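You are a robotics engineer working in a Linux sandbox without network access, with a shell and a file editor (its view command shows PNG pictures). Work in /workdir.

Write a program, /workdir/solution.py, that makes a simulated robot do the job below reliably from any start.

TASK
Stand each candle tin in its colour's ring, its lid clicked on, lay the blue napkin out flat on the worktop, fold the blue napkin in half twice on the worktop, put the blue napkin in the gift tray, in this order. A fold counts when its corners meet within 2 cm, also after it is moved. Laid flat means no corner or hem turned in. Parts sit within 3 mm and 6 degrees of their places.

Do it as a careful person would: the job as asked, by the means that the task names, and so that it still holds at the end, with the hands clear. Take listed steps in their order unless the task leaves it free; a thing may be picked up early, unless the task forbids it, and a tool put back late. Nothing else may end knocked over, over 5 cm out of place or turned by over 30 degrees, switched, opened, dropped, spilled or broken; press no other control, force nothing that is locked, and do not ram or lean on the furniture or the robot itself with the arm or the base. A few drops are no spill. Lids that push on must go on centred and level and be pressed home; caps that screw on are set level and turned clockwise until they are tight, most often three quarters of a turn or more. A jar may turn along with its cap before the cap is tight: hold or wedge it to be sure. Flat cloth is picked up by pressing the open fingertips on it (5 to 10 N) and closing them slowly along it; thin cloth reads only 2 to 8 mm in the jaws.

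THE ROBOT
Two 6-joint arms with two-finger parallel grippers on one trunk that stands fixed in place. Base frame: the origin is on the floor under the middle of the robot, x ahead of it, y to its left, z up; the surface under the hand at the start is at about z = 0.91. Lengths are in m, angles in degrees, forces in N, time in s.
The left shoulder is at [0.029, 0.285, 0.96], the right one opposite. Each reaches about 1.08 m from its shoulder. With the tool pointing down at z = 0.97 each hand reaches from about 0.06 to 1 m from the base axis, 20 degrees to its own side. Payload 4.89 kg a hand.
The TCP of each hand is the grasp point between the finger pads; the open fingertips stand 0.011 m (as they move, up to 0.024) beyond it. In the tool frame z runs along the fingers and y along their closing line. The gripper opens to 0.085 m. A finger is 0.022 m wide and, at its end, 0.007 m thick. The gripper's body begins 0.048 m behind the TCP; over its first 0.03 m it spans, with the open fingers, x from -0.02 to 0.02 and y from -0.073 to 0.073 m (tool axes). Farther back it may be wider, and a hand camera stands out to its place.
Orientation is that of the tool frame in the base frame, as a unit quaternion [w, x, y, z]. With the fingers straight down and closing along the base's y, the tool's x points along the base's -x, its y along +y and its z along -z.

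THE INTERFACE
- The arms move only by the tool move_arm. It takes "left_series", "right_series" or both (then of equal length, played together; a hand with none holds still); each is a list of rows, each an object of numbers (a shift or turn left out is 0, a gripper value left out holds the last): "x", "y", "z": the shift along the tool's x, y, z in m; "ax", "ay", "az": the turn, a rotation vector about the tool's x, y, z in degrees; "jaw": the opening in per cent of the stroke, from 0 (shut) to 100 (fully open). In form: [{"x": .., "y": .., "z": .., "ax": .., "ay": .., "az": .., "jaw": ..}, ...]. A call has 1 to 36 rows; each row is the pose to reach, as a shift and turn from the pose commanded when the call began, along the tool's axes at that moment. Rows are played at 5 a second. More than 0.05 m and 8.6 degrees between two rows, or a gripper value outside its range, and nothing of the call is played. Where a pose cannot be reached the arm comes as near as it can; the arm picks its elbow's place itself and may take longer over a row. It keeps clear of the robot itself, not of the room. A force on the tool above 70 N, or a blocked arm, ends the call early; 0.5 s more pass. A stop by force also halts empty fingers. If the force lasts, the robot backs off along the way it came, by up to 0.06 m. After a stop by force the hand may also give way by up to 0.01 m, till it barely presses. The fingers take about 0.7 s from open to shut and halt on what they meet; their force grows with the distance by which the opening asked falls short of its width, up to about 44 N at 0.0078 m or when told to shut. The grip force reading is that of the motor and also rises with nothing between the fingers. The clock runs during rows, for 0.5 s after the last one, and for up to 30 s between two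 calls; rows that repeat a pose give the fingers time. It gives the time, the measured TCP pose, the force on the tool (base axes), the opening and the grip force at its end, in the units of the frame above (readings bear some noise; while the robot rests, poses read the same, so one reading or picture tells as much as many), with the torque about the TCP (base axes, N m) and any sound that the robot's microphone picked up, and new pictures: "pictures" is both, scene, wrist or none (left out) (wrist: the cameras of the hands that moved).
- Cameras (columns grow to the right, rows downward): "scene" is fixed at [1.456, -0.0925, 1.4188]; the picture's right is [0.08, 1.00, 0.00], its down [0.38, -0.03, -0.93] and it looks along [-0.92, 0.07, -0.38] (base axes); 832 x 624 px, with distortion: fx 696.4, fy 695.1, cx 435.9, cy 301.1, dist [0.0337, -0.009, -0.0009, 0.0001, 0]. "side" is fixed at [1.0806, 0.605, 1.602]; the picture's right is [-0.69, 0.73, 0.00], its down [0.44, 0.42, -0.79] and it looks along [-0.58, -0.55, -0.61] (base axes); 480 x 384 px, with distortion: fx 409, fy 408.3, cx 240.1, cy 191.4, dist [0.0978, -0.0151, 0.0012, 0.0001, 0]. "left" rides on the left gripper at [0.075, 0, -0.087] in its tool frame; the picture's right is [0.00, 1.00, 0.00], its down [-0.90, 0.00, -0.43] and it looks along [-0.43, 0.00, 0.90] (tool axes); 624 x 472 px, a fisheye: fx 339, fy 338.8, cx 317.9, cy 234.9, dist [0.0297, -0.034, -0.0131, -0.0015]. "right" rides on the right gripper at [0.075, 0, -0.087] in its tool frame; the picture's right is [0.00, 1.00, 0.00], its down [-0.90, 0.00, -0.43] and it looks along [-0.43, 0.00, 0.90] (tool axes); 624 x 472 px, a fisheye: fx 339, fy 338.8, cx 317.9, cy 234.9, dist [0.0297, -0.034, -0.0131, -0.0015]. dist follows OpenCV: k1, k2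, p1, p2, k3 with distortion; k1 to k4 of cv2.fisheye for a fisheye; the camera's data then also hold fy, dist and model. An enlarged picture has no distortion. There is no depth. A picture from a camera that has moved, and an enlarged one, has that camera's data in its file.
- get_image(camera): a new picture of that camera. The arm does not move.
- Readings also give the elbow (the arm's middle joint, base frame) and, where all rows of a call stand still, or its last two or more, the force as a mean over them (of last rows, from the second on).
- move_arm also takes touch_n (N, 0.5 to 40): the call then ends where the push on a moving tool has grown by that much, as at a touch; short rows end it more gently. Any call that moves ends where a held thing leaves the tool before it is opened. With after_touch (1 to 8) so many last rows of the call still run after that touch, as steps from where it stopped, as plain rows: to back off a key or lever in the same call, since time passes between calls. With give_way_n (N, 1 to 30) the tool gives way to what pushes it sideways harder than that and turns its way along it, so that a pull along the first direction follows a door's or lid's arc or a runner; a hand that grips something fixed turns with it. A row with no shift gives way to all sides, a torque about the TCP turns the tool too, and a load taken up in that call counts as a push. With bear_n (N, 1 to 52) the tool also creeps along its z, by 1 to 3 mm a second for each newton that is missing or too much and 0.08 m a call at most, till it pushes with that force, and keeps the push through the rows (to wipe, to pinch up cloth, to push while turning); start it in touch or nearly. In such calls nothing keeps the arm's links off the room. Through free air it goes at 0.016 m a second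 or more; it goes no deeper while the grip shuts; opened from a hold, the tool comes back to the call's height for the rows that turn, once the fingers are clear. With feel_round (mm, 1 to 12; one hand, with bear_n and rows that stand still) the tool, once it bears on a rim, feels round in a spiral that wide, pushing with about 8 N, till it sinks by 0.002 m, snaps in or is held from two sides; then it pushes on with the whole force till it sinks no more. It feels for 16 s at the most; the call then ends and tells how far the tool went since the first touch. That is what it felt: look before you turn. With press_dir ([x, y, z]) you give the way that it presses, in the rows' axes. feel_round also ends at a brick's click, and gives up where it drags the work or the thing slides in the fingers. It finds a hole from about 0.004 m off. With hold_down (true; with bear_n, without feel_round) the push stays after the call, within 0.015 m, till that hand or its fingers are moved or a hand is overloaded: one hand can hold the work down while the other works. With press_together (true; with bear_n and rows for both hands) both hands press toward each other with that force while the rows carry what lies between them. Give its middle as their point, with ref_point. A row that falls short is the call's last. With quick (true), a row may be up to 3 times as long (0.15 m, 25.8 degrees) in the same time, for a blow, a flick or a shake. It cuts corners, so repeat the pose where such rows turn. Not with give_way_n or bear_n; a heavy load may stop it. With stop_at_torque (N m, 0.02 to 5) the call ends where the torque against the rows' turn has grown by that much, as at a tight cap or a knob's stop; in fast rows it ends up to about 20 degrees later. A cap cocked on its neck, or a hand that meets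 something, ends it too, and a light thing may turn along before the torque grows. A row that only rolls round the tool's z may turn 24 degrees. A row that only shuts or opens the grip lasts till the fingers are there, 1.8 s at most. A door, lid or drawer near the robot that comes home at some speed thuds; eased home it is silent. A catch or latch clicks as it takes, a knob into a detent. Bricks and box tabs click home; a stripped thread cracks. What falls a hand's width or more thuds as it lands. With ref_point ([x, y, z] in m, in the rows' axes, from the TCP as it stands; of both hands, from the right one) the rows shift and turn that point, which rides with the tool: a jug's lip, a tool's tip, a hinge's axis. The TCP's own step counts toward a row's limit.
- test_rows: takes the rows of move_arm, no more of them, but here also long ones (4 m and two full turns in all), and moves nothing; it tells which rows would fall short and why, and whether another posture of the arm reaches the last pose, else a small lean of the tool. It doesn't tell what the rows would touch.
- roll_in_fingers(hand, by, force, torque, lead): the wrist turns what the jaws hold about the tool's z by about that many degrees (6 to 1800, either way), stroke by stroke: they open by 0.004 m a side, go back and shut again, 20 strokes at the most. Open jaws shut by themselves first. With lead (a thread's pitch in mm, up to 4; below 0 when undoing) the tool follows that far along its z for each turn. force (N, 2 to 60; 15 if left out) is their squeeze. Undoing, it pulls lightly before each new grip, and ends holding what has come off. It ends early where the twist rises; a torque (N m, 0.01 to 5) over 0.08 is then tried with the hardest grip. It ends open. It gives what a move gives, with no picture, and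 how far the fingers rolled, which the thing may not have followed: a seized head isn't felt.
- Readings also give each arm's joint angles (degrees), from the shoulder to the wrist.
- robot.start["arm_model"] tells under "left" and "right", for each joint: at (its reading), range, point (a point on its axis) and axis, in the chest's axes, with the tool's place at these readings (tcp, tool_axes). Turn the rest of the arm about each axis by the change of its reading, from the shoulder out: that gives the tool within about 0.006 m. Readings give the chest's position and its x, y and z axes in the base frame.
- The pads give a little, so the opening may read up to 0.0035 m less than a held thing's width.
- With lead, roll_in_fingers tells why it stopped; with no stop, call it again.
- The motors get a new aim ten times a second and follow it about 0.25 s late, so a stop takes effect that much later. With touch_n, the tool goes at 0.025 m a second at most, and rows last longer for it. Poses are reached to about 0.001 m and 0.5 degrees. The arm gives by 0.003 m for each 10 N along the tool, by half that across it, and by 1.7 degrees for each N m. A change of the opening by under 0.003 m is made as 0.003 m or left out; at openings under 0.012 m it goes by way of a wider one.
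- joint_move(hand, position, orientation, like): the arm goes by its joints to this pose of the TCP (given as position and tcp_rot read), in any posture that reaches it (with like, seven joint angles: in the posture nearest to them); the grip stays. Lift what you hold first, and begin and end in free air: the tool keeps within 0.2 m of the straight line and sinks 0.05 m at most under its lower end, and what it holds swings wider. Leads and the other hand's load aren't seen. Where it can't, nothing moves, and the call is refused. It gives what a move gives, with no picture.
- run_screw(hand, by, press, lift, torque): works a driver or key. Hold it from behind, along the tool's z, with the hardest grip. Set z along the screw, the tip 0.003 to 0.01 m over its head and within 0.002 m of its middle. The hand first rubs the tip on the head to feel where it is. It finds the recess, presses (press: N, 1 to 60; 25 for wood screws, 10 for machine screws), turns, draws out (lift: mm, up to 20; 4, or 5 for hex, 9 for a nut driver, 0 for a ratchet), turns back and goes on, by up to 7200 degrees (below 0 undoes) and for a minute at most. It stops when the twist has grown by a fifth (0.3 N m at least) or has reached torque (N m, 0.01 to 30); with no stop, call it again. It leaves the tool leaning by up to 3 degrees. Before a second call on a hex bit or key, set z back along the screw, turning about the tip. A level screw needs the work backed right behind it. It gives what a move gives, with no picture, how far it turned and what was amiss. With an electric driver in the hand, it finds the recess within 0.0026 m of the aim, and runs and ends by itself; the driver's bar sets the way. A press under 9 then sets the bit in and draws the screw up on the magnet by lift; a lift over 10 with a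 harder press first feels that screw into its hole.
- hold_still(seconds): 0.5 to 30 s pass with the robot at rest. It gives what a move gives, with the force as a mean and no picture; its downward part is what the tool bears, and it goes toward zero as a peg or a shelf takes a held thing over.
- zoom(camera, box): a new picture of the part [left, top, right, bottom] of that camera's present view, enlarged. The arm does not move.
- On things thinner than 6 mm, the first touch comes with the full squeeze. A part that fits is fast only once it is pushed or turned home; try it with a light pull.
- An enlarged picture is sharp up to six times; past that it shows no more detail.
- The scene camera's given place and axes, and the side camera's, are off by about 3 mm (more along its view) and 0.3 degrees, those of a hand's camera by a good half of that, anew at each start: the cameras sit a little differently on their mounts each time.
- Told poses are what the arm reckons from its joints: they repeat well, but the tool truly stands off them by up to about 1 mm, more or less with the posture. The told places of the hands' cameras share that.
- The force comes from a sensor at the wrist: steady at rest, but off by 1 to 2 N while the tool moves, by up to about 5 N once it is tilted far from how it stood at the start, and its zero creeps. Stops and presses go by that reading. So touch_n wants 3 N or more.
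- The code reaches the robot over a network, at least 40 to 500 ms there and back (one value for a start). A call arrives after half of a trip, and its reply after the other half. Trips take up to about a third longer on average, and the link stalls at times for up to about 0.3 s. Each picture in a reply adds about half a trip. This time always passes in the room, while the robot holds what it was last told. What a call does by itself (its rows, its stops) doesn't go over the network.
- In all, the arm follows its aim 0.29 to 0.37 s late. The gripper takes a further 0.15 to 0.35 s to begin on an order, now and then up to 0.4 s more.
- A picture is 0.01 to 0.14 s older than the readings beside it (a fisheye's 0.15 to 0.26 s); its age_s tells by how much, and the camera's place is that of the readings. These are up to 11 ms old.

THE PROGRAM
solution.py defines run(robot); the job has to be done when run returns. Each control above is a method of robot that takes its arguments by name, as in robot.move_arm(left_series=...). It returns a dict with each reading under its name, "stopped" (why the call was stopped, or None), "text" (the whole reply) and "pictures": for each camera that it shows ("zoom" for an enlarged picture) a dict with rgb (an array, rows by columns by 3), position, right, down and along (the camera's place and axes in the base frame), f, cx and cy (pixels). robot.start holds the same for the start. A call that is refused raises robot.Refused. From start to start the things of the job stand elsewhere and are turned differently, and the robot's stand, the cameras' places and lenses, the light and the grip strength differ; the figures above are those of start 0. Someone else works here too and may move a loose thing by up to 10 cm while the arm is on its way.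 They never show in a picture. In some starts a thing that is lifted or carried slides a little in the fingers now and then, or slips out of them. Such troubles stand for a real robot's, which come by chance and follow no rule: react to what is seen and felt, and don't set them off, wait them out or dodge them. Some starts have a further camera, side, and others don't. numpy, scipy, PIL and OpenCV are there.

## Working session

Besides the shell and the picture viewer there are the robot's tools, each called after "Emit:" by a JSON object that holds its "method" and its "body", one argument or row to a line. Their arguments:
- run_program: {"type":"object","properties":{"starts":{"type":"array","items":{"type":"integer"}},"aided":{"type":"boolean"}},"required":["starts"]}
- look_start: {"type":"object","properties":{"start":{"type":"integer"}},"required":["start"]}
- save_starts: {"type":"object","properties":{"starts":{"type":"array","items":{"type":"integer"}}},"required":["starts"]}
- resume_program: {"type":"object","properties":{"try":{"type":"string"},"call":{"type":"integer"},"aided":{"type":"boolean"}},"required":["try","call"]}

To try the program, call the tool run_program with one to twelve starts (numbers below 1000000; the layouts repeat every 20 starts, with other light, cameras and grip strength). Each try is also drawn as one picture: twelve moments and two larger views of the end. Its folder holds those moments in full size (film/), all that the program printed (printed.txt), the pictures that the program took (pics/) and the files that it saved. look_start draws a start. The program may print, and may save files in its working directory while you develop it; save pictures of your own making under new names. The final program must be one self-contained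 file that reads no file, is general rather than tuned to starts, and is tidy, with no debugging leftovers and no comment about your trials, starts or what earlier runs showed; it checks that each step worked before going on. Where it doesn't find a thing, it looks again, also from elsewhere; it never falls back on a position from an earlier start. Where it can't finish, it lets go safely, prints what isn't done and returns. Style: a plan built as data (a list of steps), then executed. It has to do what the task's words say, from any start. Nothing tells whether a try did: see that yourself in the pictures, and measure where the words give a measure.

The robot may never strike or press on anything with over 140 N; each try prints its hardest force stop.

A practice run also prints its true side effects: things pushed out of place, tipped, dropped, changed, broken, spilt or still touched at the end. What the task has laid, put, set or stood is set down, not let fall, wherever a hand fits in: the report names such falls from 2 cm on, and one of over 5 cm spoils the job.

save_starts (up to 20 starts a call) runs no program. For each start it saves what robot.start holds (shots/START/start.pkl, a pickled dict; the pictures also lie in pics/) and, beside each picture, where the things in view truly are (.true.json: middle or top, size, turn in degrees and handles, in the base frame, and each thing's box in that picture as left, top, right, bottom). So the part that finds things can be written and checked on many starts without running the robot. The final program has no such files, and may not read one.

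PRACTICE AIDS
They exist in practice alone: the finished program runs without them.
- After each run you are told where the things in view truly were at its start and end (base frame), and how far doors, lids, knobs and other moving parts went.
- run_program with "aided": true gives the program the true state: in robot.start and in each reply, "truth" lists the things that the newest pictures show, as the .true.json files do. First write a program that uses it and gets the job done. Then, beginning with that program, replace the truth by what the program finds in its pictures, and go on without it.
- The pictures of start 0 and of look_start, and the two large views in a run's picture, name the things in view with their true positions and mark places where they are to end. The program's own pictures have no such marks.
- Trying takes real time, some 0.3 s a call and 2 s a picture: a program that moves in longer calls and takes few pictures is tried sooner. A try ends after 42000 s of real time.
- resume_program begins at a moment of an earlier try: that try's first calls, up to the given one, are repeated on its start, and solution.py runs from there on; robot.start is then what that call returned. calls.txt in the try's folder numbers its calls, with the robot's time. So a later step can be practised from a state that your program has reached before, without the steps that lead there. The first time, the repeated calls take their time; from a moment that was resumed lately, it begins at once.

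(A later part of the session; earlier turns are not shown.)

```bash
cd /workdir && cat src/d_arms.py src/e_bench.py
```

```text
# ---------------------------------------------------------------- arms and cameras

DOWN = Rotation.from_quat([0, 1, 0, 0])
STROKE = 0.085
STRAIGHT = 0.81  # the most that upper arm and forearm may span


def pose(xyz, yaw=0.0, lean=(0.0, 0.0)):
    """A tool pose: the TCP, the turn about the upright, and the lean about base x and y, in degrees."""
    return np.array([*xyz, yaw, *lean], float)


def attitude(p):
    return Rotation.from_rotvec([p[4], p[5], 0], degrees=True) * Rotation.from_euler('z', p[3], degrees=True) * DOWN


def posed(xyz, rotation, near):
    """The pose with this attitude, its turn about the upright taken next to near."""
    turn = rotation * DOWN.inv()
    yaw = np.degrees(2 * np.arctan2(*turn.as_quat()[2:]))
    lean = (turn * Rotation.from_euler('z', -yaw, degrees=True)).as_rotvec(degrees=True)
    return pose(xyz, (yaw - near + 180) % 360 - 180 + near, lean[:2])


def shifted(p, x=0.0, y=0.0, z=0.0):
    return p + [x, y, z, 0, 0, 0]


def raised(p, z):
    return shifted(p, z=z - p[2])


def fingertips(width):
    """How far the fingertips stand beyond the TCP at this opening."""
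    return 0.011 + 0.057 * (np.sqrt(1 - (width / 0.114 - 0.087) ** 2) - 0.755)


def shoulder(hand):
    return np.array([0.06, 0.42 * SIDE[hand]])


def span(hand, p):
    """Distance from the shoulder joint to the wrist joint at this pose."""
    along = attitude(p).apply([0, 0, 1.0])
    wrist = p[:3] - 0.242 * along - at(shoulder(hand), 0.96)
    swing = np.arctan2(wrist[1], wrist[0]) + SIDE[hand] * np.arcsin(0.134 / np.hypot(wrist[0], wrist[1]))
    ahead, across = np.array([[np.cos(swing), np.sin(swing), 0], [-np.sin(swing), np.cos(swing), 0]])
    wrist = wrist - 0.1 * unit(np.cross(along, across))
    return np.hypot(wrist @ ahead, wrist[2])


def reaches(hand, *poses, spare=0.0):
    return all(span(hand, p) < STRAIGHT - spare for p in poses)


def by_tips(tips, width, yaw, lean=(0.0, 0.0), splay=0.0):
    """The pose that has the point midway between the fingertips at tips.
    Splay tilts the hand toward its camera and leaves the pads in their planes."""
    p = posed(tips, attitude(pose(tips, yaw, lean)) * Rotation.from_euler('y', -splay, degrees=True), yaw)
    return shifted(p, *-attitude(p).apply([0, 0, fingertips(width)]))


def within_reach(hand, p):
    """The pose, leaning away from the shoulder as far as it has to for the arm to get there."""
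    outward = unit(p[:2] - shoulder(hand))
    leaning = (p + [0, 0, 0, 0, outward[1] * lean, -outward[0] * lean] for lean in range(0, 46, 3))
    return next((q for q in leaning if reaches(hand, q)), p)


class Arms:
    """Moves the arms through poses in the base frame and keeps track of the poses last commanded."""

    def __init__(self, robot):
        self.robot = robot
        self.state = dict(robot.start)
        self.clicks = 0  # how many have been heard
        self.aim = {hand: pose((0, 0, 0)) for hand in HANDS}
        self.aim = {hand: self.measured(hand) for hand in HANDS}

    def measured(self, hand):
        w, x, y, z = self.state[hand + '_tcp_rot']
        return posed(self.state[hand + '_position'], Rotation.from_quat([x, y, z, w]), self.aim[hand][3])

    def width(self, hand):
        return self.state[hand + '_width']

    def force(self, hand):
        return np.array(self.state[hand + '_contact_force'], float)

    def _play(self, paths, options):
        """One call of move_arm; paths gives each hand's (pose, opening) for every row."""
        series = {}
        for hand, path in paths.items():
            back = attitude(self.aim[hand]).inv()
            series[hand + '_series'] = rows = []
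            for p, width in path:
                values = [*back.apply(p[:3] - self.aim[hand][:3]), *(back * attitude(p)).as_rotvec(degrees=True)]
                rows.append(dict(zip(('x', 'y', 'z', 'ax', 'ay', 'az'), map(float, values))))
                if width is not None:
                    rows[-1]['jaw'] = float(np.clip(100 * width / STROKE, 0, 100))
        reply = self.robot.move_arm(**series, **options)
        self.state.update(reply)
        self.clicks += any('heard' in line and ('snap' in line or 'click' in line) for line in reply['text'].split('\n'))
        for hand, path in paths.items():
            now, meant = self.measured(hand), path[-1][0]
            if 'feel_round' not in options:
                turn, give = attitude(now), [0.00015, 0.00015, 0.00045 if 'bear_n' in options else 0.0003]
                now[:3] -= turn.apply(turn.inv().apply(self.force(hand)) * give)
            if reply['stopped'] or 'bear_n' in options or np.linalg.norm((now - meant)[:3]) > 0.004:
                self.aim[hand] = now
            elif not np.allclose(meant, self.aim[hand]):
                self.aim[hand] = (now + meant) / 2
        return reply

    def short(self, goals):
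        return any(np.linalg.norm((self.aim[hand] - goal)[:3]) > 0.01 for hand, goal in goals.items())

    def play(self, paths, **options):
        """Plays the rows in as few calls as may be, and gives the last reply."""
        count, first = max(map(len, paths.values())), 0
        paths = {hand: path + path[-1:] * (count - len(path)) for hand, path in paths.items()}
        while True:
            last = min(first + 36, count)
            while any(np.abs(p - self.aim[hand])[3:].sum() > 170 for hand in paths for p, _ in paths[hand][first:last]):
                last -= 1
            reply = self._play({hand: path[first:last] for hand, path in paths.items()}, options)
            if reply['stopped'] or last == count or self.short({h: path[last - 1][0] for h, path in paths.items()}):
                return reply
            first = last

    def move(self, goals, step=0.045, width=None, rest=0, **options):
        """Takes each hand of goals through its pose or list of poses, in step with the other."""
        goals = {hand: np.atleast_2d(way) for hand, way in goals.items()}
        now = {hand: self.aim[hand] for hand in goals}
        paths = {hand: [] for hand in goals}
        for leg in range(max(map(len, goals.values()))):
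            moves = {hand: way[min(leg, len(way) - 1)] - now[hand] for hand, way in goals.items()}
            rows = int(max(max(np.linalg.norm(m[:3]) / step, (abs(m[3]) + np.hypot(*m[4:])) / 8)
                           for m in moves.values())) + 1
            for hand, m in moves.items():
                paths[hand] += [(now[hand] + m * (row + 1) / rows, width) for row in range(rows)]
                now[hand] = now[hand] + m
        return self.play({hand: path + path[-1:] * rest for hand, path in paths.items()}, **options)

    def go(self, goals, **options):
        """A move that nothing should stop."""
        reply = self.move(goals, **options)
        if reply['stopped']:
            raise Trouble(reply['stopped'].split(';')[0])
        if self.short({hand: np.atleast_2d(way)[-1] for hand, way in goals.items()}):
            raise Trouble('the arm did not get there')
        return reply

    def grip(self, hands, width, rows=3):
        return self.play({hand: [(self.aim[hand], width)] * rows for hand in hands})

    def bear(self, hand, force, rows=4, **options):
        return self.play({hand: [(self.aim[hand], None)] * rows}, bear_n=force, **options)


class Eyes:
    """The hand cameras. Their pictures are given with the camera's place as calibrated."""

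    def __init__(self, robot, arms):
        self.robot, self.arms = robot, arms
        self.error = {hand: np.zeros(3) for hand in HANDS}
        self.mount, self.sight, self.lens = {}, {}, {}
        for hand in HANDS:
            pic, p = self._as_arrays(robot.start['pictures'][hand]), arms.measured(hand)
            back = attitude(p).inv()
            self.mount[hand] = back.apply(pic['position'] - p[:3])
            self.sight[hand] = back.apply(unit(pic['along'] - 0.28 * pic['down']))  # middle of the view above the fingers
            self.lens[hand] = dict(pic, **{axis: back.apply(pic[axis]) for axis in ('right', 'down', 'along')})

    @staticmethod
    def _as_arrays(pic):
        return dict(pic, **{key: np.array(pic[key], float) for key in ('position', 'right', 'down', 'along')})

    def _corrected(self, hand, pic):
        pic = self._as_arrays(pic)
        pic['position'] += attitude(self.arms.measured(hand)).apply(self.error[hand])
        return pic

    def picture(self, hand):
        return self._corrected(hand, self.robot.get_image(camera=hand)['pictures'][hand])

    def close_up(self, hand, point, half=0.045):
        """An enlarged picture of what lies within half of the point."""
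        p, lens = self.arms.measured(hand), self.lens[hand]
        local = attitude(p).inv().apply(point - p[:3])
        size = np.array(lens['rgb'].shape[1::-1])
        r = min(half * lens['f'] / np.linalg.norm(local - self.mount[hand]), size[1] / 2 - 1)
        middle = np.clip(project(dict(lens, position=self.mount[hand]), local), r, size - r)
        box = [int(v) for v in (*(middle - r), *(middle + r))]
        return self._corrected(hand, self.robot.zoom(camera=hand, box=box)['pictures']['zoom'])

    def over(self, hand, xy, z, yaw):
        """The pose at TCP height z that has the camera straight over xy."""
        return pose(at(xy - attitude(pose((0, 0, 0), yaw)).apply(self.mount[hand])[:2], z), yaw)

    def viewpoint(self, hand, xy, height):
        """A pose within reach from which the camera, this high over the worktop, has xy in the middle of its view."""
        outward = unit(xy - shoulder(hand))
        for lean in range(0, 50, 5):
            p = pose((0, 0, 0), 0, (outward[1] * lean, -outward[0] * lean))
            ray = attitude(p).apply(self.sight[hand])
            p[:3] = at(xy, TABLE) + ray * height / ray[2] - attitude(p).apply(self.mount[hand])
            if reaches(hand, p, spare=0.01):
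                break
        return p


# ---------------------------------------------------------------- the bench

SAFE = 1.03  # TCP height at which empty fingers pass over everything in the work area


class Bench:
    """The robot, and what is known about the things on the worktop."""

    def __init__(self, robot):
        self.arms = Arms(robot)
        self.eyes = Eyes(robot, self.arms)
        self.tray, self.tray_turn = None, 0.0
        self.middle = None  # of the free part of the worktop, across
        self.edge = None  # x of the worktop's front edge
        self.ring_colours = ()
        self.filled = [False] * len(SLOTS)
        self.discs = []
        self.last_held = None  # the hand and the place at which the one now being dealt with was last held
        self.next_up = None  # one that was left at a known spot and is to be taken from there
        self.napkin = np.zeros((0, 2))
        self.cloth = None
        self.white_far = True  # whether the white edge is at the far end of the doubled napkin
        self.misses = 0  # pinches in a row that did not take the hem
        self.hem_faces = (0, 0)  # the way that the napkin's loose hem was left, if known

    def slots(self):
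        return self.tray + turned(SLOTS, self.tray_turn)

    def travel(self, hand, goal, **options):
        """Takes an empty hand to the goal over the top of things, the other hand out of its way."""
        other = HANDS[hand == 'left']
        ways = {hand: goal}
        if SIDE[other] * (self.arms.aim[other][1] - goal[1]) < 0.4:
            y = SIDE[other] * max(SIDE[other] * goal[1] + 0.42, 0.35)
            ways[other] = pose((0.5, np.clip(y, -0.7, 0.7), 1.15))
        rising = {h: within_reach(h, raised(self.arms.aim[h], SAFE)) for h in ways if self.arms.aim[h][2] < SAFE - 0.025}
        if rising:
            self.arms.go(rising)
        self.arms.go(ways, rest=1, **options)

    def look_down(self, hand, xy, height):
        self.travel(hand, self.eyes.viewpoint(hand, xy, height), width=STROKE)
        return self.eyes.picture(hand)

    def survey_tray(self):
        """Finds the tray's rings, looking from further places if need be."""
        first = np.array([0.6, 0.45]) if self.tray is None else self.tray
        for offset in ((0, 0), (0, -0.2), (0.12, 0.15), (-0.12, 0)):
            pic = self.look_down('left', first + offset, 0.42)
            found = find_slots(pic, first + offset, 0.26, self.filled, self.tray_turn)
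            if found:
                self.tray, self.tray_turn = found
                return pic
        raise Trouble('the gift tray is not to be seen')

    def is_loose(self, disc):
        """Whether the disc lies in the work area, and is neither an empty ring nor something put in its place."""
        x, y = disc.seen[:2] - [self.edge, self.tray[1]]
        in_place = any(apart(disc.top(TIN_TOP if full else RING_TOP), slot) < (0.012 if full else 0.008)
                       for slot, full in zip(self.slots(), self.filled))
        return -1.17 < y < 0.1 and 0 < x < (0.42 if y < -0.32 else 0.25) and not in_place

    def look_over(self, hand, xy):
        """Notes where the loose things round xy are, and gives the picture."""
        pic = self.look_down(hand, xy, 0.43)
        for disc in filter(self.is_loose, find_discs(pic, xy, (0.25, 0.36))):
            if all(apart(disc.seen, other.seen) > 0.035 for other in self.discs):
                self.discs.append(disc)
        view = TopView(pic, (self.edge + 0.17, self.middle), 0.3, TABLE + 0.015, 0.002)
        cloth = outline(view, blue(view))
        if cloth is not None and abs(cloth[:, 1].mean() - xy[1]) < 0.4:
            self.napkin = cloth[::3]
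        return pic

    def survey_discs(self, wanted):
        """Finds the loose tins and lids, from one place after another till wanted(discs) picks one."""
        x, y = self.edge + 0.17, self.middle
        places = [('right', (x, y - 0.3)), ('left', (x, y + 0.25)), ('right', (x + 0.08, y - 0.1)),
                  ('right', (x, y - 0.5)), ('left', self.tray)]
        self.discs = []
        for hand, xy in [self.last_held] + places if self.last_held else places:
            self.look_over(hand, xy)
            disc = wanted(self.discs)
            if disc:
                return disc
        raise Trouble('it is not to be seen')

    def room(self, points):
        """Free distance on the worktop round each point, up to the nearest tin, lid, napkin or tray."""
        points = np.atleast_2d(points)[:, :2]
        local = np.abs(turned(points - self.tray, -self.tray_turn) - [0, -0.097])
        gaps = [np.linalg.norm(np.maximum(local - [TRAY_HALF, 0.176], 0), axis=1)]
        gaps += [np.linalg.norm(points - disc.seen[:2], axis=1) - LID.radius for disc in self.discs]
        if len(self.napkin):
            hull = cv2.convexHull(self.napkin.astype(np.float32))
            gaps.append([-cv2.pointPolygonTest(hull, tuple(map(float, p)), True) for p in points])
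        return np.min(gaps, axis=0)

    def measure(self, hand, guess, shape, **options):
        """Top of the round thing near the guess, or None if there is none."""
        top, _, clarity = fit_circle(self.eyes.close_up(hand, guess), guess, shape, **options)
        return top if clarity > 0.4 else None

    def calibrate(self, hand, top, shape, yaws):
        """Finds the error in the camera's stated place from two opposite views of one round thing."""
        seen, turns = [], []
        for yaw in yaws:
            self.travel(hand, self.eyes.over(hand, top[:2], SAFE, yaw))
            seen.append(self.measure(hand, top, shape, reach=0.014, depth=0.012))
            turns.append(attitude(self.arms.measured(hand)).as_matrix()[:2, :2])
            if seen[-1] is None:
                raise Trouble('the thing to calibrate on has gone')
        error = np.append(np.linalg.solve(turns[0] - turns[1], (seen[1] - seen[0])[:2]), np.mean(seen, 0)[2] - top[2])
        if np.linalg.norm(error) > 0.012:
            raise Trouble('the two views disagree')
        self.eyes.error[hand] += error


def get_bearings(bench):
    """Finds the tray, the colours of its rings and the worktop's edge, and calibrates the left camera."""
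    bench.survey_tray()
    bench.calibrate('left', at(bench.slots()[0], RING_TOP), RING, (-90, 90))
    pic = bench.look_down('left', bench.tray, 0.24)
    found = find_slots(pic, bench.tray, 0.09, bench.filled, bench.tray_turn)
    if not found:
        raise Trouble('the gift tray has moved')
    bench.tray, bench.tray_turn = found
    tops = [fit_circle(pic, at(xy, RING_TOP), RING, depth=0.002)[0] for xy in bench.slots()]
    bench.ring_colours = ring_colours(pic, [top[:2] for top in tops])
    bench.middle = bench.tray[1] - 0.47
    beyond = np.array([bench.tray[0] - TRAY_HALF, bench.middle + 0.05])
    bench.edge = find_edge(bench.look_down('left', beyond + [0.06, 0], 0.4), beyond)


def calibrate_right(bench):
    def turns(disc):
        return [bench.eyes.over('right', disc.seen[:2], SAFE, yaw) for yaw in (-90, 90)]

    def tin_within_reach(discs):
        return min((d for d in discs if colour_of(d.shade) != 'pale'), default=None,
                   key=lambda d: max(span('right', p) for p in turns(d)))

    bench.calibrate('right', bench.survey_discs(tin_within_reach).top(TABLE + TIN.height), TIN, (-90, 90))
```

```bash
cd /workdir && cat src/f_tins.py src/z_run.py dev/e12.py dev/hook.py
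```

```text
# ---------------------------------------------------------------- tins and lids

GRIP_DEPTH = {TIN: 0.018, LID: 0.010}  # how far the fingertips reach down the side

TIPPED = 25  # splay of a hand that grips a tin lying on its side

# A round thing in a hand: how far its underside hangs under the TCP, and the hand's splay.
Hold = namedtuple('Hold', 'hand shape hang splay')


def grip_attitude(bench, hand, xy, splays=range(0, 21, 4)):
    """The turn of the hand that leaves the fingers most room beside a thing at xy, and the splay it needs to get there."""
    usual, yaws = (90, range(-40, 131, 10)) if hand == 'left' else (0, range(-90, 91, 10))
    yaws = [yaw for yaw in yaws if abs(yaw - heading(xy[:2] - shoulder(hand))) < 170]  # the wrist turns no farther
    corners = np.array([[x, y] for x in (-0.011, 0.011) for y in (-0.046, 0.046)])
    room = {yaw: min(bench.room(xy[:2] + turned(corners, yaw)).min(), 0.012) for yaw in yaws}
    merit = {(yaw, splay): room[yaw] - splay / 5e3 - abs(yaw - usual) / 1e5 for yaw in yaws for splay in splays
             if reaches(hand, by_tips(at(xy, SAFE - 0.018), 0.066, yaw, splay=splay))}
    if not merit:
        raise Trouble('it is out of reach')
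    return max(merit, key=merit.get)


def holds(arms, hand, shape):
    return abs(arms.width(hand) - 2 * shape.radius + 0.001) < 0.0028


def locate(bench, hand, disc, shape):
    """The top of the round thing under the hand. It may stand on the worktop or, a little aslant, on something else."""
    best, clearest = None, 0.3
    for rise in (0, 0.02, 0.04):
        guess = disc.top(TABLE + shape.height + rise)
        top, _, clarity = fit_circle(bench.eyes.close_up(hand, guess), guess, shape, reach=0.012, depth=0.014)
        if clarity > clearest and top[2] > TABLE + shape.height - 0.005:
            best, clearest = top, clarity
        if clearest > 0.44:
            break
    if best is None:
        raise Trouble('it is not where it was seen')
    return best


def pick(bench, hand, disc, shape):
    """Grips the round thing from above."""
    arms, opening = bench.arms, 2 * shape.radius + 0.016
    guess = disc.top(TABLE + shape.height)
    yaw, splay = grip_attitude(bench, hand, guess)
    hover = by_tips(at(guess, SAFE - 0.018), opening, yaw, splay=splay)
    bench.travel(hand, hover, width=opening)
    top = locate(bench, hand, disc, shape)
    tips = at(top, top[2] - GRIP_DEPTH[shape] + 0.011 * np.sin(np.radians(splay)))
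    goal = by_tips(tips, 2 * shape.radius, yaw, splay=splay)
    arms.go({hand: [raised(goal, SAFE - 0.015), raised(goal, max(top[2], TABLE + TIN.height) + 0.024)]})
    arms.move({hand: goal}, step=0.01, touch_n=5)
    if arms.measured(hand)[2] > goal[2] + 0.004:
        raise Trouble('the fingers met something on the way down')
    arms.grip([hand], 2 * shape.radius - 0.01, rows=4)
    if not holds(arms, hand, shape):
        raise Trouble('the fingers did not close on it')
    return Hold(hand, shape, arms.measured(hand)[2] - top[2] + shape.height, splay)


def carry(bench, hold, goal):
    """Takes the held thing to the goal, as low as is safe."""
    arms = bench.arms
    start = arms.aim[hold.hand]
    line = np.linspace(start[:2], goal[:2], 30)
    over_napkin = any(np.linalg.norm(line - p, axis=1).min() < 0.06 for p in bench.napkin)
    z = max(TABLE + (0.075 if over_napkin else 0.055) + hold.hang, goal[2])
    try:
        arms.go({hold.hand: [raised(start, z), raised(goal, z), goal]}, rest=1)
    finally:
        bench.last_held = hold.hand, arms.aim[hold.hand][:2]
    if not holds(arms, hold.hand, hold.shape):
        raise Trouble('it slipped out of the fingers')


def let_go(arms, hand, shape):
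    arms.grip([hand], 2 * shape.radius + 0.012)
    arms.go({hand: raised(arms.aim[hand], SAFE)})


def set_down(bench, hold, xy):
    yaw, splay = grip_attitude(bench, hold.hand, xy, [hold.splay])
    goal = raised(by_tips(at(xy, TABLE), 2 * hold.shape.radius, yaw, splay=splay), TABLE + hold.hang)
    carry(bench, hold, shifted(goal, z=0.02))
    bench.arms.move({hold.hand: shifted(goal, z=-0.008)}, step=0.005, touch_n=3)
    let_go(bench.arms, hold.hand, hold.shape)


def shared_spots(bench, step):
    """Spots on the worktop that both hands reach."""
    return np.array([(x, y) for x in np.arange(bench.edge + 0.06, bench.edge + 0.36, step)
                     for y in np.arange(bench.middle - 0.3, bench.middle + 0.25, step)
                     if (y > bench.middle - 0.17 or x < bench.edge + 0.2)
                     and all(reaches(hand, pose((x, y, SAFE)), spare=0.02) for hand in HANDS)])


def meeting_place(bench):
    """A free spot that both hands reach, as far toward the tray as may be."""
    spots = shared_spots(bench, 0.015)
    return spots[np.argmax(np.minimum(bench.room(spots), 0.065) + 0.02 * spots[:, 1] - 0.01 * spots[:, 0])]


def stand_up(bench, hand):
    """Gives the tin that lies in the hand a quarter turn, and stands it where there is room for the flat hand behind it."""
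    arms, here, choices = bench.arms, bench.arms.aim[hand], []
    for xy, turn in itertools.product(shared_spots(bench, 0.03), (-140, -110, 110, 140)):
        yaw = heading(xy - shoulder(hand)) + turn
        goal = by_tips(at(xy + turned([-0.007, 0], yaw), TABLE + 0.017), 2 * TIN.radius, yaw, splay=TIPPED - 90)
        room = bench.room(xy + turned([[run, 0] for run in np.arange(0, 0.21, 0.04)], yaw)).min()
        if reaches(hand, goal, shifted(goal, z=0.1), spare=0.02):
            choices.append((min(room, 0.06) - 0.02 * apart(xy, here) - 0.02 * xy[0], xy, goal))
    _, xy, goal = max(choices, key=lambda choice: choice[0])
    LOG('stand up', np.round(xy, 3), np.round(goal, 3), round(_, 3))
    arms.go({hand: [within_reach(hand, raised(here, SAFE + 0.03)), raised(goal, SAFE + 0.03), shifted(goal, z=0.02)]}, step=0.03)
    arms.move({hand: shifted(goal, z=-0.008)}, step=0.005, touch_n=3)
    let_go(arms, hand, TIN)
    bench.next_up = disc_at(xy)


def right_if_tipped(bench, colour):
    """Looks whether the tin lies on its side near where it was last held and, if so, stands it up."""
    arms, (hand, xy), opening = bench.arms, bench.last_held, 2 * TIN.radius + 0.014
    found = find_tipped(bench.look_over(hand, xy), xy, 0.2, colour, 0.002)
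    if not found or not bench.is_loose(disc_at(found[0])):
        return
    bench.travel(hand, within_reach(hand, bench.eyes.over(hand, found[0], SAFE + 0.05, 90 * SIDE[hand])))
    found = find_tipped(bench.eyes.close_up(hand, at(found[0], TABLE + 0.045), 0.07), found[0], 0.05, colour, 0.001)
    if not found:
        return
    xy, mouth = found
    swing = heading(xy - shoulder(hand))
    yaw = swing + np.clip((heading(mouth) - swing) % 360 - 180, -165, 165)
    goal = by_tips(at(xy + 0.005 * mouth, TABLE + 0.017), 2 * TIN.radius, yaw, splay=TIPPED)
    bench.travel(hand, raised(goal, SAFE), width=opening)
    arms.move({hand: goal}, step=0.01, touch_n=5)
    arms.grip([hand], 2 * TIN.radius - 0.01, rows=4)
    if holds(arms, hand, TIN):
        bench.discs = [disc for disc in bench.discs if apart(disc.seen, xy) > 0.04]
        stand_up(bench, hand)
    else:
        let_go(arms, hand, TIN)


def fetch(bench, shape, wanted):
    """Gets the loose thing that wanted(discs) picks into the left hand, by way of the right hand if need be."""
    disc, bench.next_up = bench.next_up or wanted(bench.discs) or bench.survey_discs(wanted), None
    bench.discs = [other for other in bench.discs if other is not disc]
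    if not reaches('left', pose(at(disc.seen, SAFE)), spare=0.015):
        hold, xy = pick(bench, 'right', disc, shape), meeting_place(bench)
        set_down(bench, hold, xy)
        disc = disc_at(xy)
    return pick(bench, 'left', disc, shape)


def seat(bench, hold, slot, host, host_top, seated_top):
    """Lowers the thing in the left hand into or onto its host in the tray, till its top is at seated_top."""
    arms, shape, yaw = bench.arms, hold.shape, 90 + bench.tray_turn
    view = bench.eyes.over('left', bench.slots()[slot], LID_TOP + 0.014 + hold.hang, yaw)
    carry(bench, hold, view)
    for _ in range(3):
        target = bench.measure('left', at(bench.slots()[slot], host_top), host, reach=0.012, depth=0.004)
        if target is None:
            break
        bench.tray = bench.tray + (target[:2] - bench.slots()[slot])
        now = arms.measured('left')
        hinge = attitude(now).apply([0, 1, 0])
        guess = now[:3] + [0, 0, shape.height - hold.hang]
        top, tilt, clarity = fit_circle(bench.eyes.close_up('left', guess), guess, shape, depth=0.012, hinge=hinge)
        if clarity < 0.38:
            break
        goal = pose((0, 0, 0), yaw, -tilt * hinge[:2])
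        goal[:3] = at(target, seated_top) - (attitude(goal) * attitude(now).inv()).apply(top - now[:3])
        above = shifted(goal, z=host_top + shape.height - seated_top + 0.004)
        bench.next_up = disc_at(target)
        arms.go({'left': [raised(above, view[2]), above]}, step=0.03, rest=1)
        miss = above - arms.measured('left')
        end = shifted(arms.aim['left'] + miss, z=goal[2] - above[2] - 0.004)
        arms.move({'left': [arms.aim['left'] + miss, end]}, step=0.003, touch_n=4)
        LOG('touch', np.round(miss[:3], 4), round(tilt, 1), np.round(arms.measured('left') - goal, 4))
        if arms.measured('left')[2] > goal[2] + 0.005:
            arms.bear('left', 8, feel_round=3)
            LOG('felt', np.round(arms.measured('left') - goal, 4))
        if arms.measured('left')[2] < goal[2] + 0.005:
            return
        arms.go({'left': [raised(arms.aim['left'], view[2]), view]}, rest=1)
    bench.next_up = None
    set_down(bench, hold, meeting_place(bench))
    bench.survey_tray()
    raise Trouble('it did not go into its place')


def check_seated(bench, slot, shape, z):
    """Looks down on the slot, where the thing's top should be at height z; gives that top."""
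    xy = bench.slots()[slot]
    bench.travel('left', bench.eyes.over('left', xy, SAFE, 90 + bench.tray_turn))
    top = bench.measure('left', at(xy, z), shape, depth=0.014)
    LOG('seated', None if top is None else np.round(top - at(xy, z), 4))
    if top is None or abs(top[2] - z) > 0.006 or apart(top, xy) > 0.005:
        raise Trouble('it does not sit in its place')
    return top


def stand_tin(bench, colour):
    def wanted(discs):
        all_seen = len(discs) + sum(bench.filled) >= 2 * len(SLOTS)  # then it is among them, however pale it looks
        alike = [disc for disc in discs if colour_of(disc.shade) in (colour, all_seen and 'pale')]
        return max(alike, key=lambda disc: disc.shade @ COLOURS[colour], default=None)

    if bench.last_held and not bench.next_up:
        right_if_tipped(bench, colour)
    slot = bench.ring_colours.index(colour)
    hold = fetch(bench, TIN, wanted)
    seat(bench, hold, slot, RING, RING_TOP, TIN_TOP)
    let_go(bench.arms, 'left', TIN)
    check_seated(bench, slot, TIN, TIN_TOP)
    bench.filled[slot], bench.last_held, bench.next_up = True, None, None


def close_tin(bench, colour):
    """Sets a lid on the tin and presses it, first in the grip and then with the fingertips, till it is heard to click."""
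    arms, slot = bench.arms, bench.ring_colours.index(colour)
    hold = fetch(bench, LID, lambda discs: max(discs, key=lambda d: d.seen[1], default=None))
    clicks = arms.clicks
    seat(bench, hold, slot, TIN, TIN_TOP, LID_TOP)
    arms.bear('left', 15)
    let_go(arms, 'left', LID)
    top = check_seated(bench, slot, LID, LID_TOP)
    press = pose(at(top, LID_TOP + fingertips(0) + 0.006), 90 + bench.tray_turn)
    arms.go({'left': [raised(press, SAFE - 0.02), press]}, width=0.0, rest=1)
    for force in (10, 25, 40, 52):
        if force < 30 or arms.clicks == clicks:
            arms.bear('left', force)
            LOG('press', force, np.round(arms.measured('left')[2] - fingertips(0), 4), arms.clicks - clicks)
    arms.go({'left': raised(arms.aim['left'], SAFE)}, width=0.06)
    if arms.clicks == clicks:
        raise Trouble('it did not click')
    bench.last_held = bench.next_up = None


# ---------------------------------------------------------------- the plan

Step = namedtuple('Step', 'outcome action arguments tries')
LAY_FLAT = Step('the napkin laid out flat', lay_flat, (), 12)
PLAN = [
    Step('the gift tray found', get_bearings, (), 3),
    Step('the right camera calibrated', calibrate_right, (), 3),
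    *(Step(f'the {colour} tin stood in its ring', stand_tin, (colour,), 5) for colour in COLOURS),
    *(Step(f'the lid clicked onto the {colour} tin', close_tin, (colour,), 5) for colour in COLOURS),
    LAY_FLAT,
    Step('the napkin folded once', fold_once, (), 9),
    Step('the napkin folded twice', fold_again, (), 7),
    Step('the napkin put in the tray', put_in_tray, (), 7),
]


def recover(bench):
    """Puts down whatever is held, lifts the hands clear and forgets where the loose things were."""
    arms = bench.arms
    for hand in HANDS:
        if (holds(arms, hand, TIN) or holds(arms, hand, LID)) and arms.state[hand + '_finger_force'] > 10:
            arms.move({hand: raised(arms.aim[hand], TABLE + 0.02)}, step=0.005, touch_n=4)
    holding = [hand for hand in HANDS if holds_cloth(arms, hand)]
    if any(arms.aim[hand][2] > TABLE + 0.05 for hand in holding):
        lay_down(bench, holding)
    for hand in HANDS:
        arms.grip([hand], min(arms.width(hand) + 0.02, STROKE))
    for hand in HANDS:
        if arms.aim[hand][2] < SAFE - 0.025:
            arms.move({hand: within_reach(hand, raised(arms.aim[hand], SAFE))})
    bench.discs, bench.cloth = [], None


def run(robot):
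    bench, number, tried = Bench(robot), 0, [0] * len(PLAN)
    while number < len(PLAN) and tried[number] < PLAN[number].tries:
        step = PLAN[number]
        tried[number] += 1
        try:
            step.action(bench, *step.arguments)
            print('done:', step.outcome)
            number += 1
        except (Trouble, robot.Refused) as trouble:
            print(f'trouble with "{step.outcome}": {trouble}')
            recover(bench)
            if isinstance(trouble, Rumpled):
                number = PLAN.index(LAY_FLAT)
    for step in PLAN[number:]:
        print('NOT DONE:', step.outcome)

# tip experiment: lay each tin on its side, then let the program recover
_carry=carry
def _tin(arms,xy):
    r=arms.robot.get_image(camera='left')
    return min([t for t in r['truth'] if t['name']=='candle tin'],key=lambda t:apart(t['centre'],xy))
def carry(bench,hold,goal):
    job=V.pop('tip',None) if hold.hand=='left' else None
    if job is None: return _carry(bench,hold,goal)
    arms=bench.arms; where,mouth,hand=job; home=arms.aim['left'][:2].copy()
    xy=bed(bench)+[-.02,0]; yaw=heading(xy-shoulder('left'))-135
    g=by_tips(at(xy,TABLE+.05),.05,yaw,splay=hold.splay-72)
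    arms.go({'left':[raised(arms.aim['left'],1.08),raised(g,1.08)]}); arms.move({'left':g},step=.01,touch_n=4)
    let_go(arms,'left',TIN); arms.go({'left':pose(at(xy,1.08),yaw)}); t=_tin(arms,xy); LOG('LAID',t['centre'],t['tilt'])
    g=by_tips(at(t['centre'],TABLE+.02),.05,yaw); arms.go({'left':raised(g,SAFE)},width=.075); arms.move({'left':g},step=.01,touch_n=5); arms.grip(['left'],.04,rows=4)
    to=bed(bench)+where if where is not None else home; sw=heading(to-shoulder('left')); m=sw+np.clip((mouth-sw+180)%360-180,-165,165)
    e=within_reach('left',pose(at(to,g[2]+.002),m))
    arms.go({'left':[raised(g,1.02),raised(e,1.02),shifted(e,z=.01)]}); arms.move({'left':shifted(e,z=-.008)},step=.005,touch_n=3); let_go(arms,'left',TIN)
    t=_tin(arms,to); LOG('TIPPED',t['centre'],t['tilt'],'mouth',round(m%360)); bench.last_held=hand,to+[.03,-.06]
    raise Trouble('tipped')
_su=stand_up
def stand_up(b,h):
    _su(b,h); b.travel('left',b.eyes.viewpoint('left',b.next_up.seen[:2],.3)); t=_tin(b.arms,b.next_up.seen); LOG('STOOD',t['centre'],t['tilt'])
_ft=find_tipped
def find_tipped(*a): LOG('  q%d'%_N[0],a[3]); return _ft(*a)
def run(robot):
    b=Bench(robot); rng=np.random.default_rng(int(abs(robot.start['pictures']['left']['f'])*1000)); kinds=rng.permutation(4)
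    for i,s in enumerate(PLAN[:6]):
        if i>=2:
            k=kinds[i-2]; V['tip']=(rng.uniform(-.045,.045,2) if k<2 else None,rng.uniform(0,360) if k else rng.uniform(60,120),'right' if k==3 else 'left')
        for n in range(4):
            try: s.action(b,*s.arguments); LOG('done:',s.outcome); break
            except (Trouble,robot.Refused) as t: LOG('trouble',s.outcome,t); recover(b)
        else: b.last_held=b.next_up=None
    LOG('cal real',round(_time.time()-_T0))

# ---- dev harness
import time as _time, pickle as _pickle
_T0=_time.time(); _B=[None]; _N=[0]
def LOG(*a):
    open('log.txt','a').write(' '.join(str(x) for x in ('%.0f'%_B[0].arms.state['t'],)+a)+'\n')
_print=print
def print(*a):
    LOG(*a); 
    if a[0]!='done:': _print('%.0f'%_B[0].arms.state['t'],*a)
_init=Bench.__init__
def _i(s,r): _B[0]=s; _init(s,r)
_TRUTH=[None]
Bench.__init__=_i
_play=Arms._play
def _p(s,paths,options):
    r=_play(s,paths,options)
    extra=[l for l in r['text'].split('\n') if not l.startswith(('left','right','t:','chest')) and 'as much as was asked' not in l and l.strip()]
    if extra: LOG('  TEXT',list(paths),{k:v for k,v in options.items()},' | '.join(extra)[:260])
    for h,p in paths.items():
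        d=s.measured(h)-p[-1][0]
        if not r['stopped'] and 'bear_n' not in options and np.linalg.norm(d[:3])>0.004: LOG('  SHORT',h,np.round(p[-1][0],3),np.round(d,3),s.force(h))
    return r
Arms._play=_p
_corr=Eyes._corrected
def _c(s,hand,pic):
    pic=_corr(s,hand,pic); _N[0]+=1
    _pickle.dump({k:v for k,v in pic.items() if k!='rgb'}|dict(hand=hand,t=s.arms.state['t'],png=cv2.imencode('.png',pic['rgb'])[1]),open('q%03d.pkl'%_N[0],'wb')); return pic
Eyes._corrected=_c
_fit=fit_circle
def fit_circle(pic,guess,shape,**k):
    r=_fit(pic,guess,shape,**k); LOG('  fit q%d'%_N[0],{TIN:'tin',LID:'lid',RING:'ring'}[shape],np.round(r[0],4),np.round((r[0]-guess)*1000,1),round(r[1],1),round(r[2],2)); return r
_fd=find_discs
def find_discs(*a):
    D=_fd(*a); LOG('  discs q%d'%_N[0],' '.join('%s(%.2f,%.2f)[%.2f,%.2f]'%(colour_of(d.shade),*d.seen[:2],*d.shade) for d in D)); return D
_run=run
def run(robot):
    _run(robot); b=_B[0]; LOG('cal',b.eyes.error,'edge',b.edge,'tray',b.tray,b.tray_turn,'real',round(_time.time()-_T0))

def _pic(s,hand):
    r=s.robot.get_image(camera=hand); n=[t for t in r.get('truth',[]) if t['name']=='blue napkin']; _TRUTH[0]=n[0] if n else None
    return s._corrected(hand,r['pictures'][hand])
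Eyes.picture=_pic
def LOGCLOTH(c):
    N=_TRUTH[0]; step=[f.function for f in __import__('inspect').stack(0) if f.function in ('lay_flat','fold_once','fold_again','put_in_tray')]
    LOG('CLOTH q%d'%_N[0],step[:1],'sides',np.round(c.sides*1000).astype(int),'bulge %.0f area %.3f turn %.0f blunt %.0f'%(c.bulge*1000,c.area/NAPKIN**2,c.turn,c.blunt.max()*1000),np.round(c.corners*1000).astype(int).tolist())
    if N:
        C=np.array(N['own_corners']); D=np.linalg.norm(C[:,None]-C[None],axis=-1)
        LOG('  TRUE',np.round(C*1000).astype(int).tolist(),'open',N['lies_open'],'top',N['top_z'],'d',np.round(np.sort(D[np.triu_indices(4,1)])*1000).astype(int))
    im=np.ascontiguousarray(c.view.rgb[::-1,::-1,::-1].astype(np.uint8)); px=lambda p: tuple(int(a) for a in (len(im)-1-c.view.pixel(p))[::-1])
    for k in c.corners: cv2.circle(im,px(k),2,(0,0,255),-1)
    for k in (N['own_corners'] if N else []): cv2.circle(im,px(k[:2]),2,(0,255,0),-1)
    cv2.imwrite('c%03d_%s.jpg'%(_N[0],step[0] if step else ''),im[100:-100,100:-100] if len(im)>500 else im)
def SNAP(name,point,half=0.2):
    robot=_B[0].arms.robot; W,H=832,624; p=_SCENE
    d=point-p['position']; uv=np.array([p['f']*(d@p['right'])/(d@p['along'])+p['cx'],p['f']*(d@p['down'])/(d@p['along'])+p['cy']]); r=half*p['f']/np.linalg.norm(d)
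    u=np.clip(uv[0],r,W-r); v=np.clip(uv[1],r,H-r)
    cv2.imwrite('s%03d_%s.jpg'%(_N[0],name),robot.zoom(camera='scene',box=[int(a) for a in (u-r,v-r,u+r,v+r)])['pictures']['zoom']['rgb'][:,:,::-1])
def WRIST(name,h):
    cv2.imwrite('w%03d_%s.jpg'%(_N[0],name),(255*(_B[0].arms.robot.get_image(camera=h)['pictures'][h]['rgb'][60:420,130:500,::-1]/255.)**0.7).astype(np.uint8))
_run2=run
def run(robot):
    global _SCENE
    _SCENE=Eyes._as_arrays((robot.start['pictures'].get('scene') or robot.get_image(camera='scene')['pictures']['scene']))
    _run2(robot)
V={}
def FAIL(what,b):
    if V.get('fail')==what:
        V['fail']='done'
        if what=='drop': b.arms.grip(['right'],.03); b.arms.grip(['right'],0,rows=4)
        else: raise Rumpled('forced')
```

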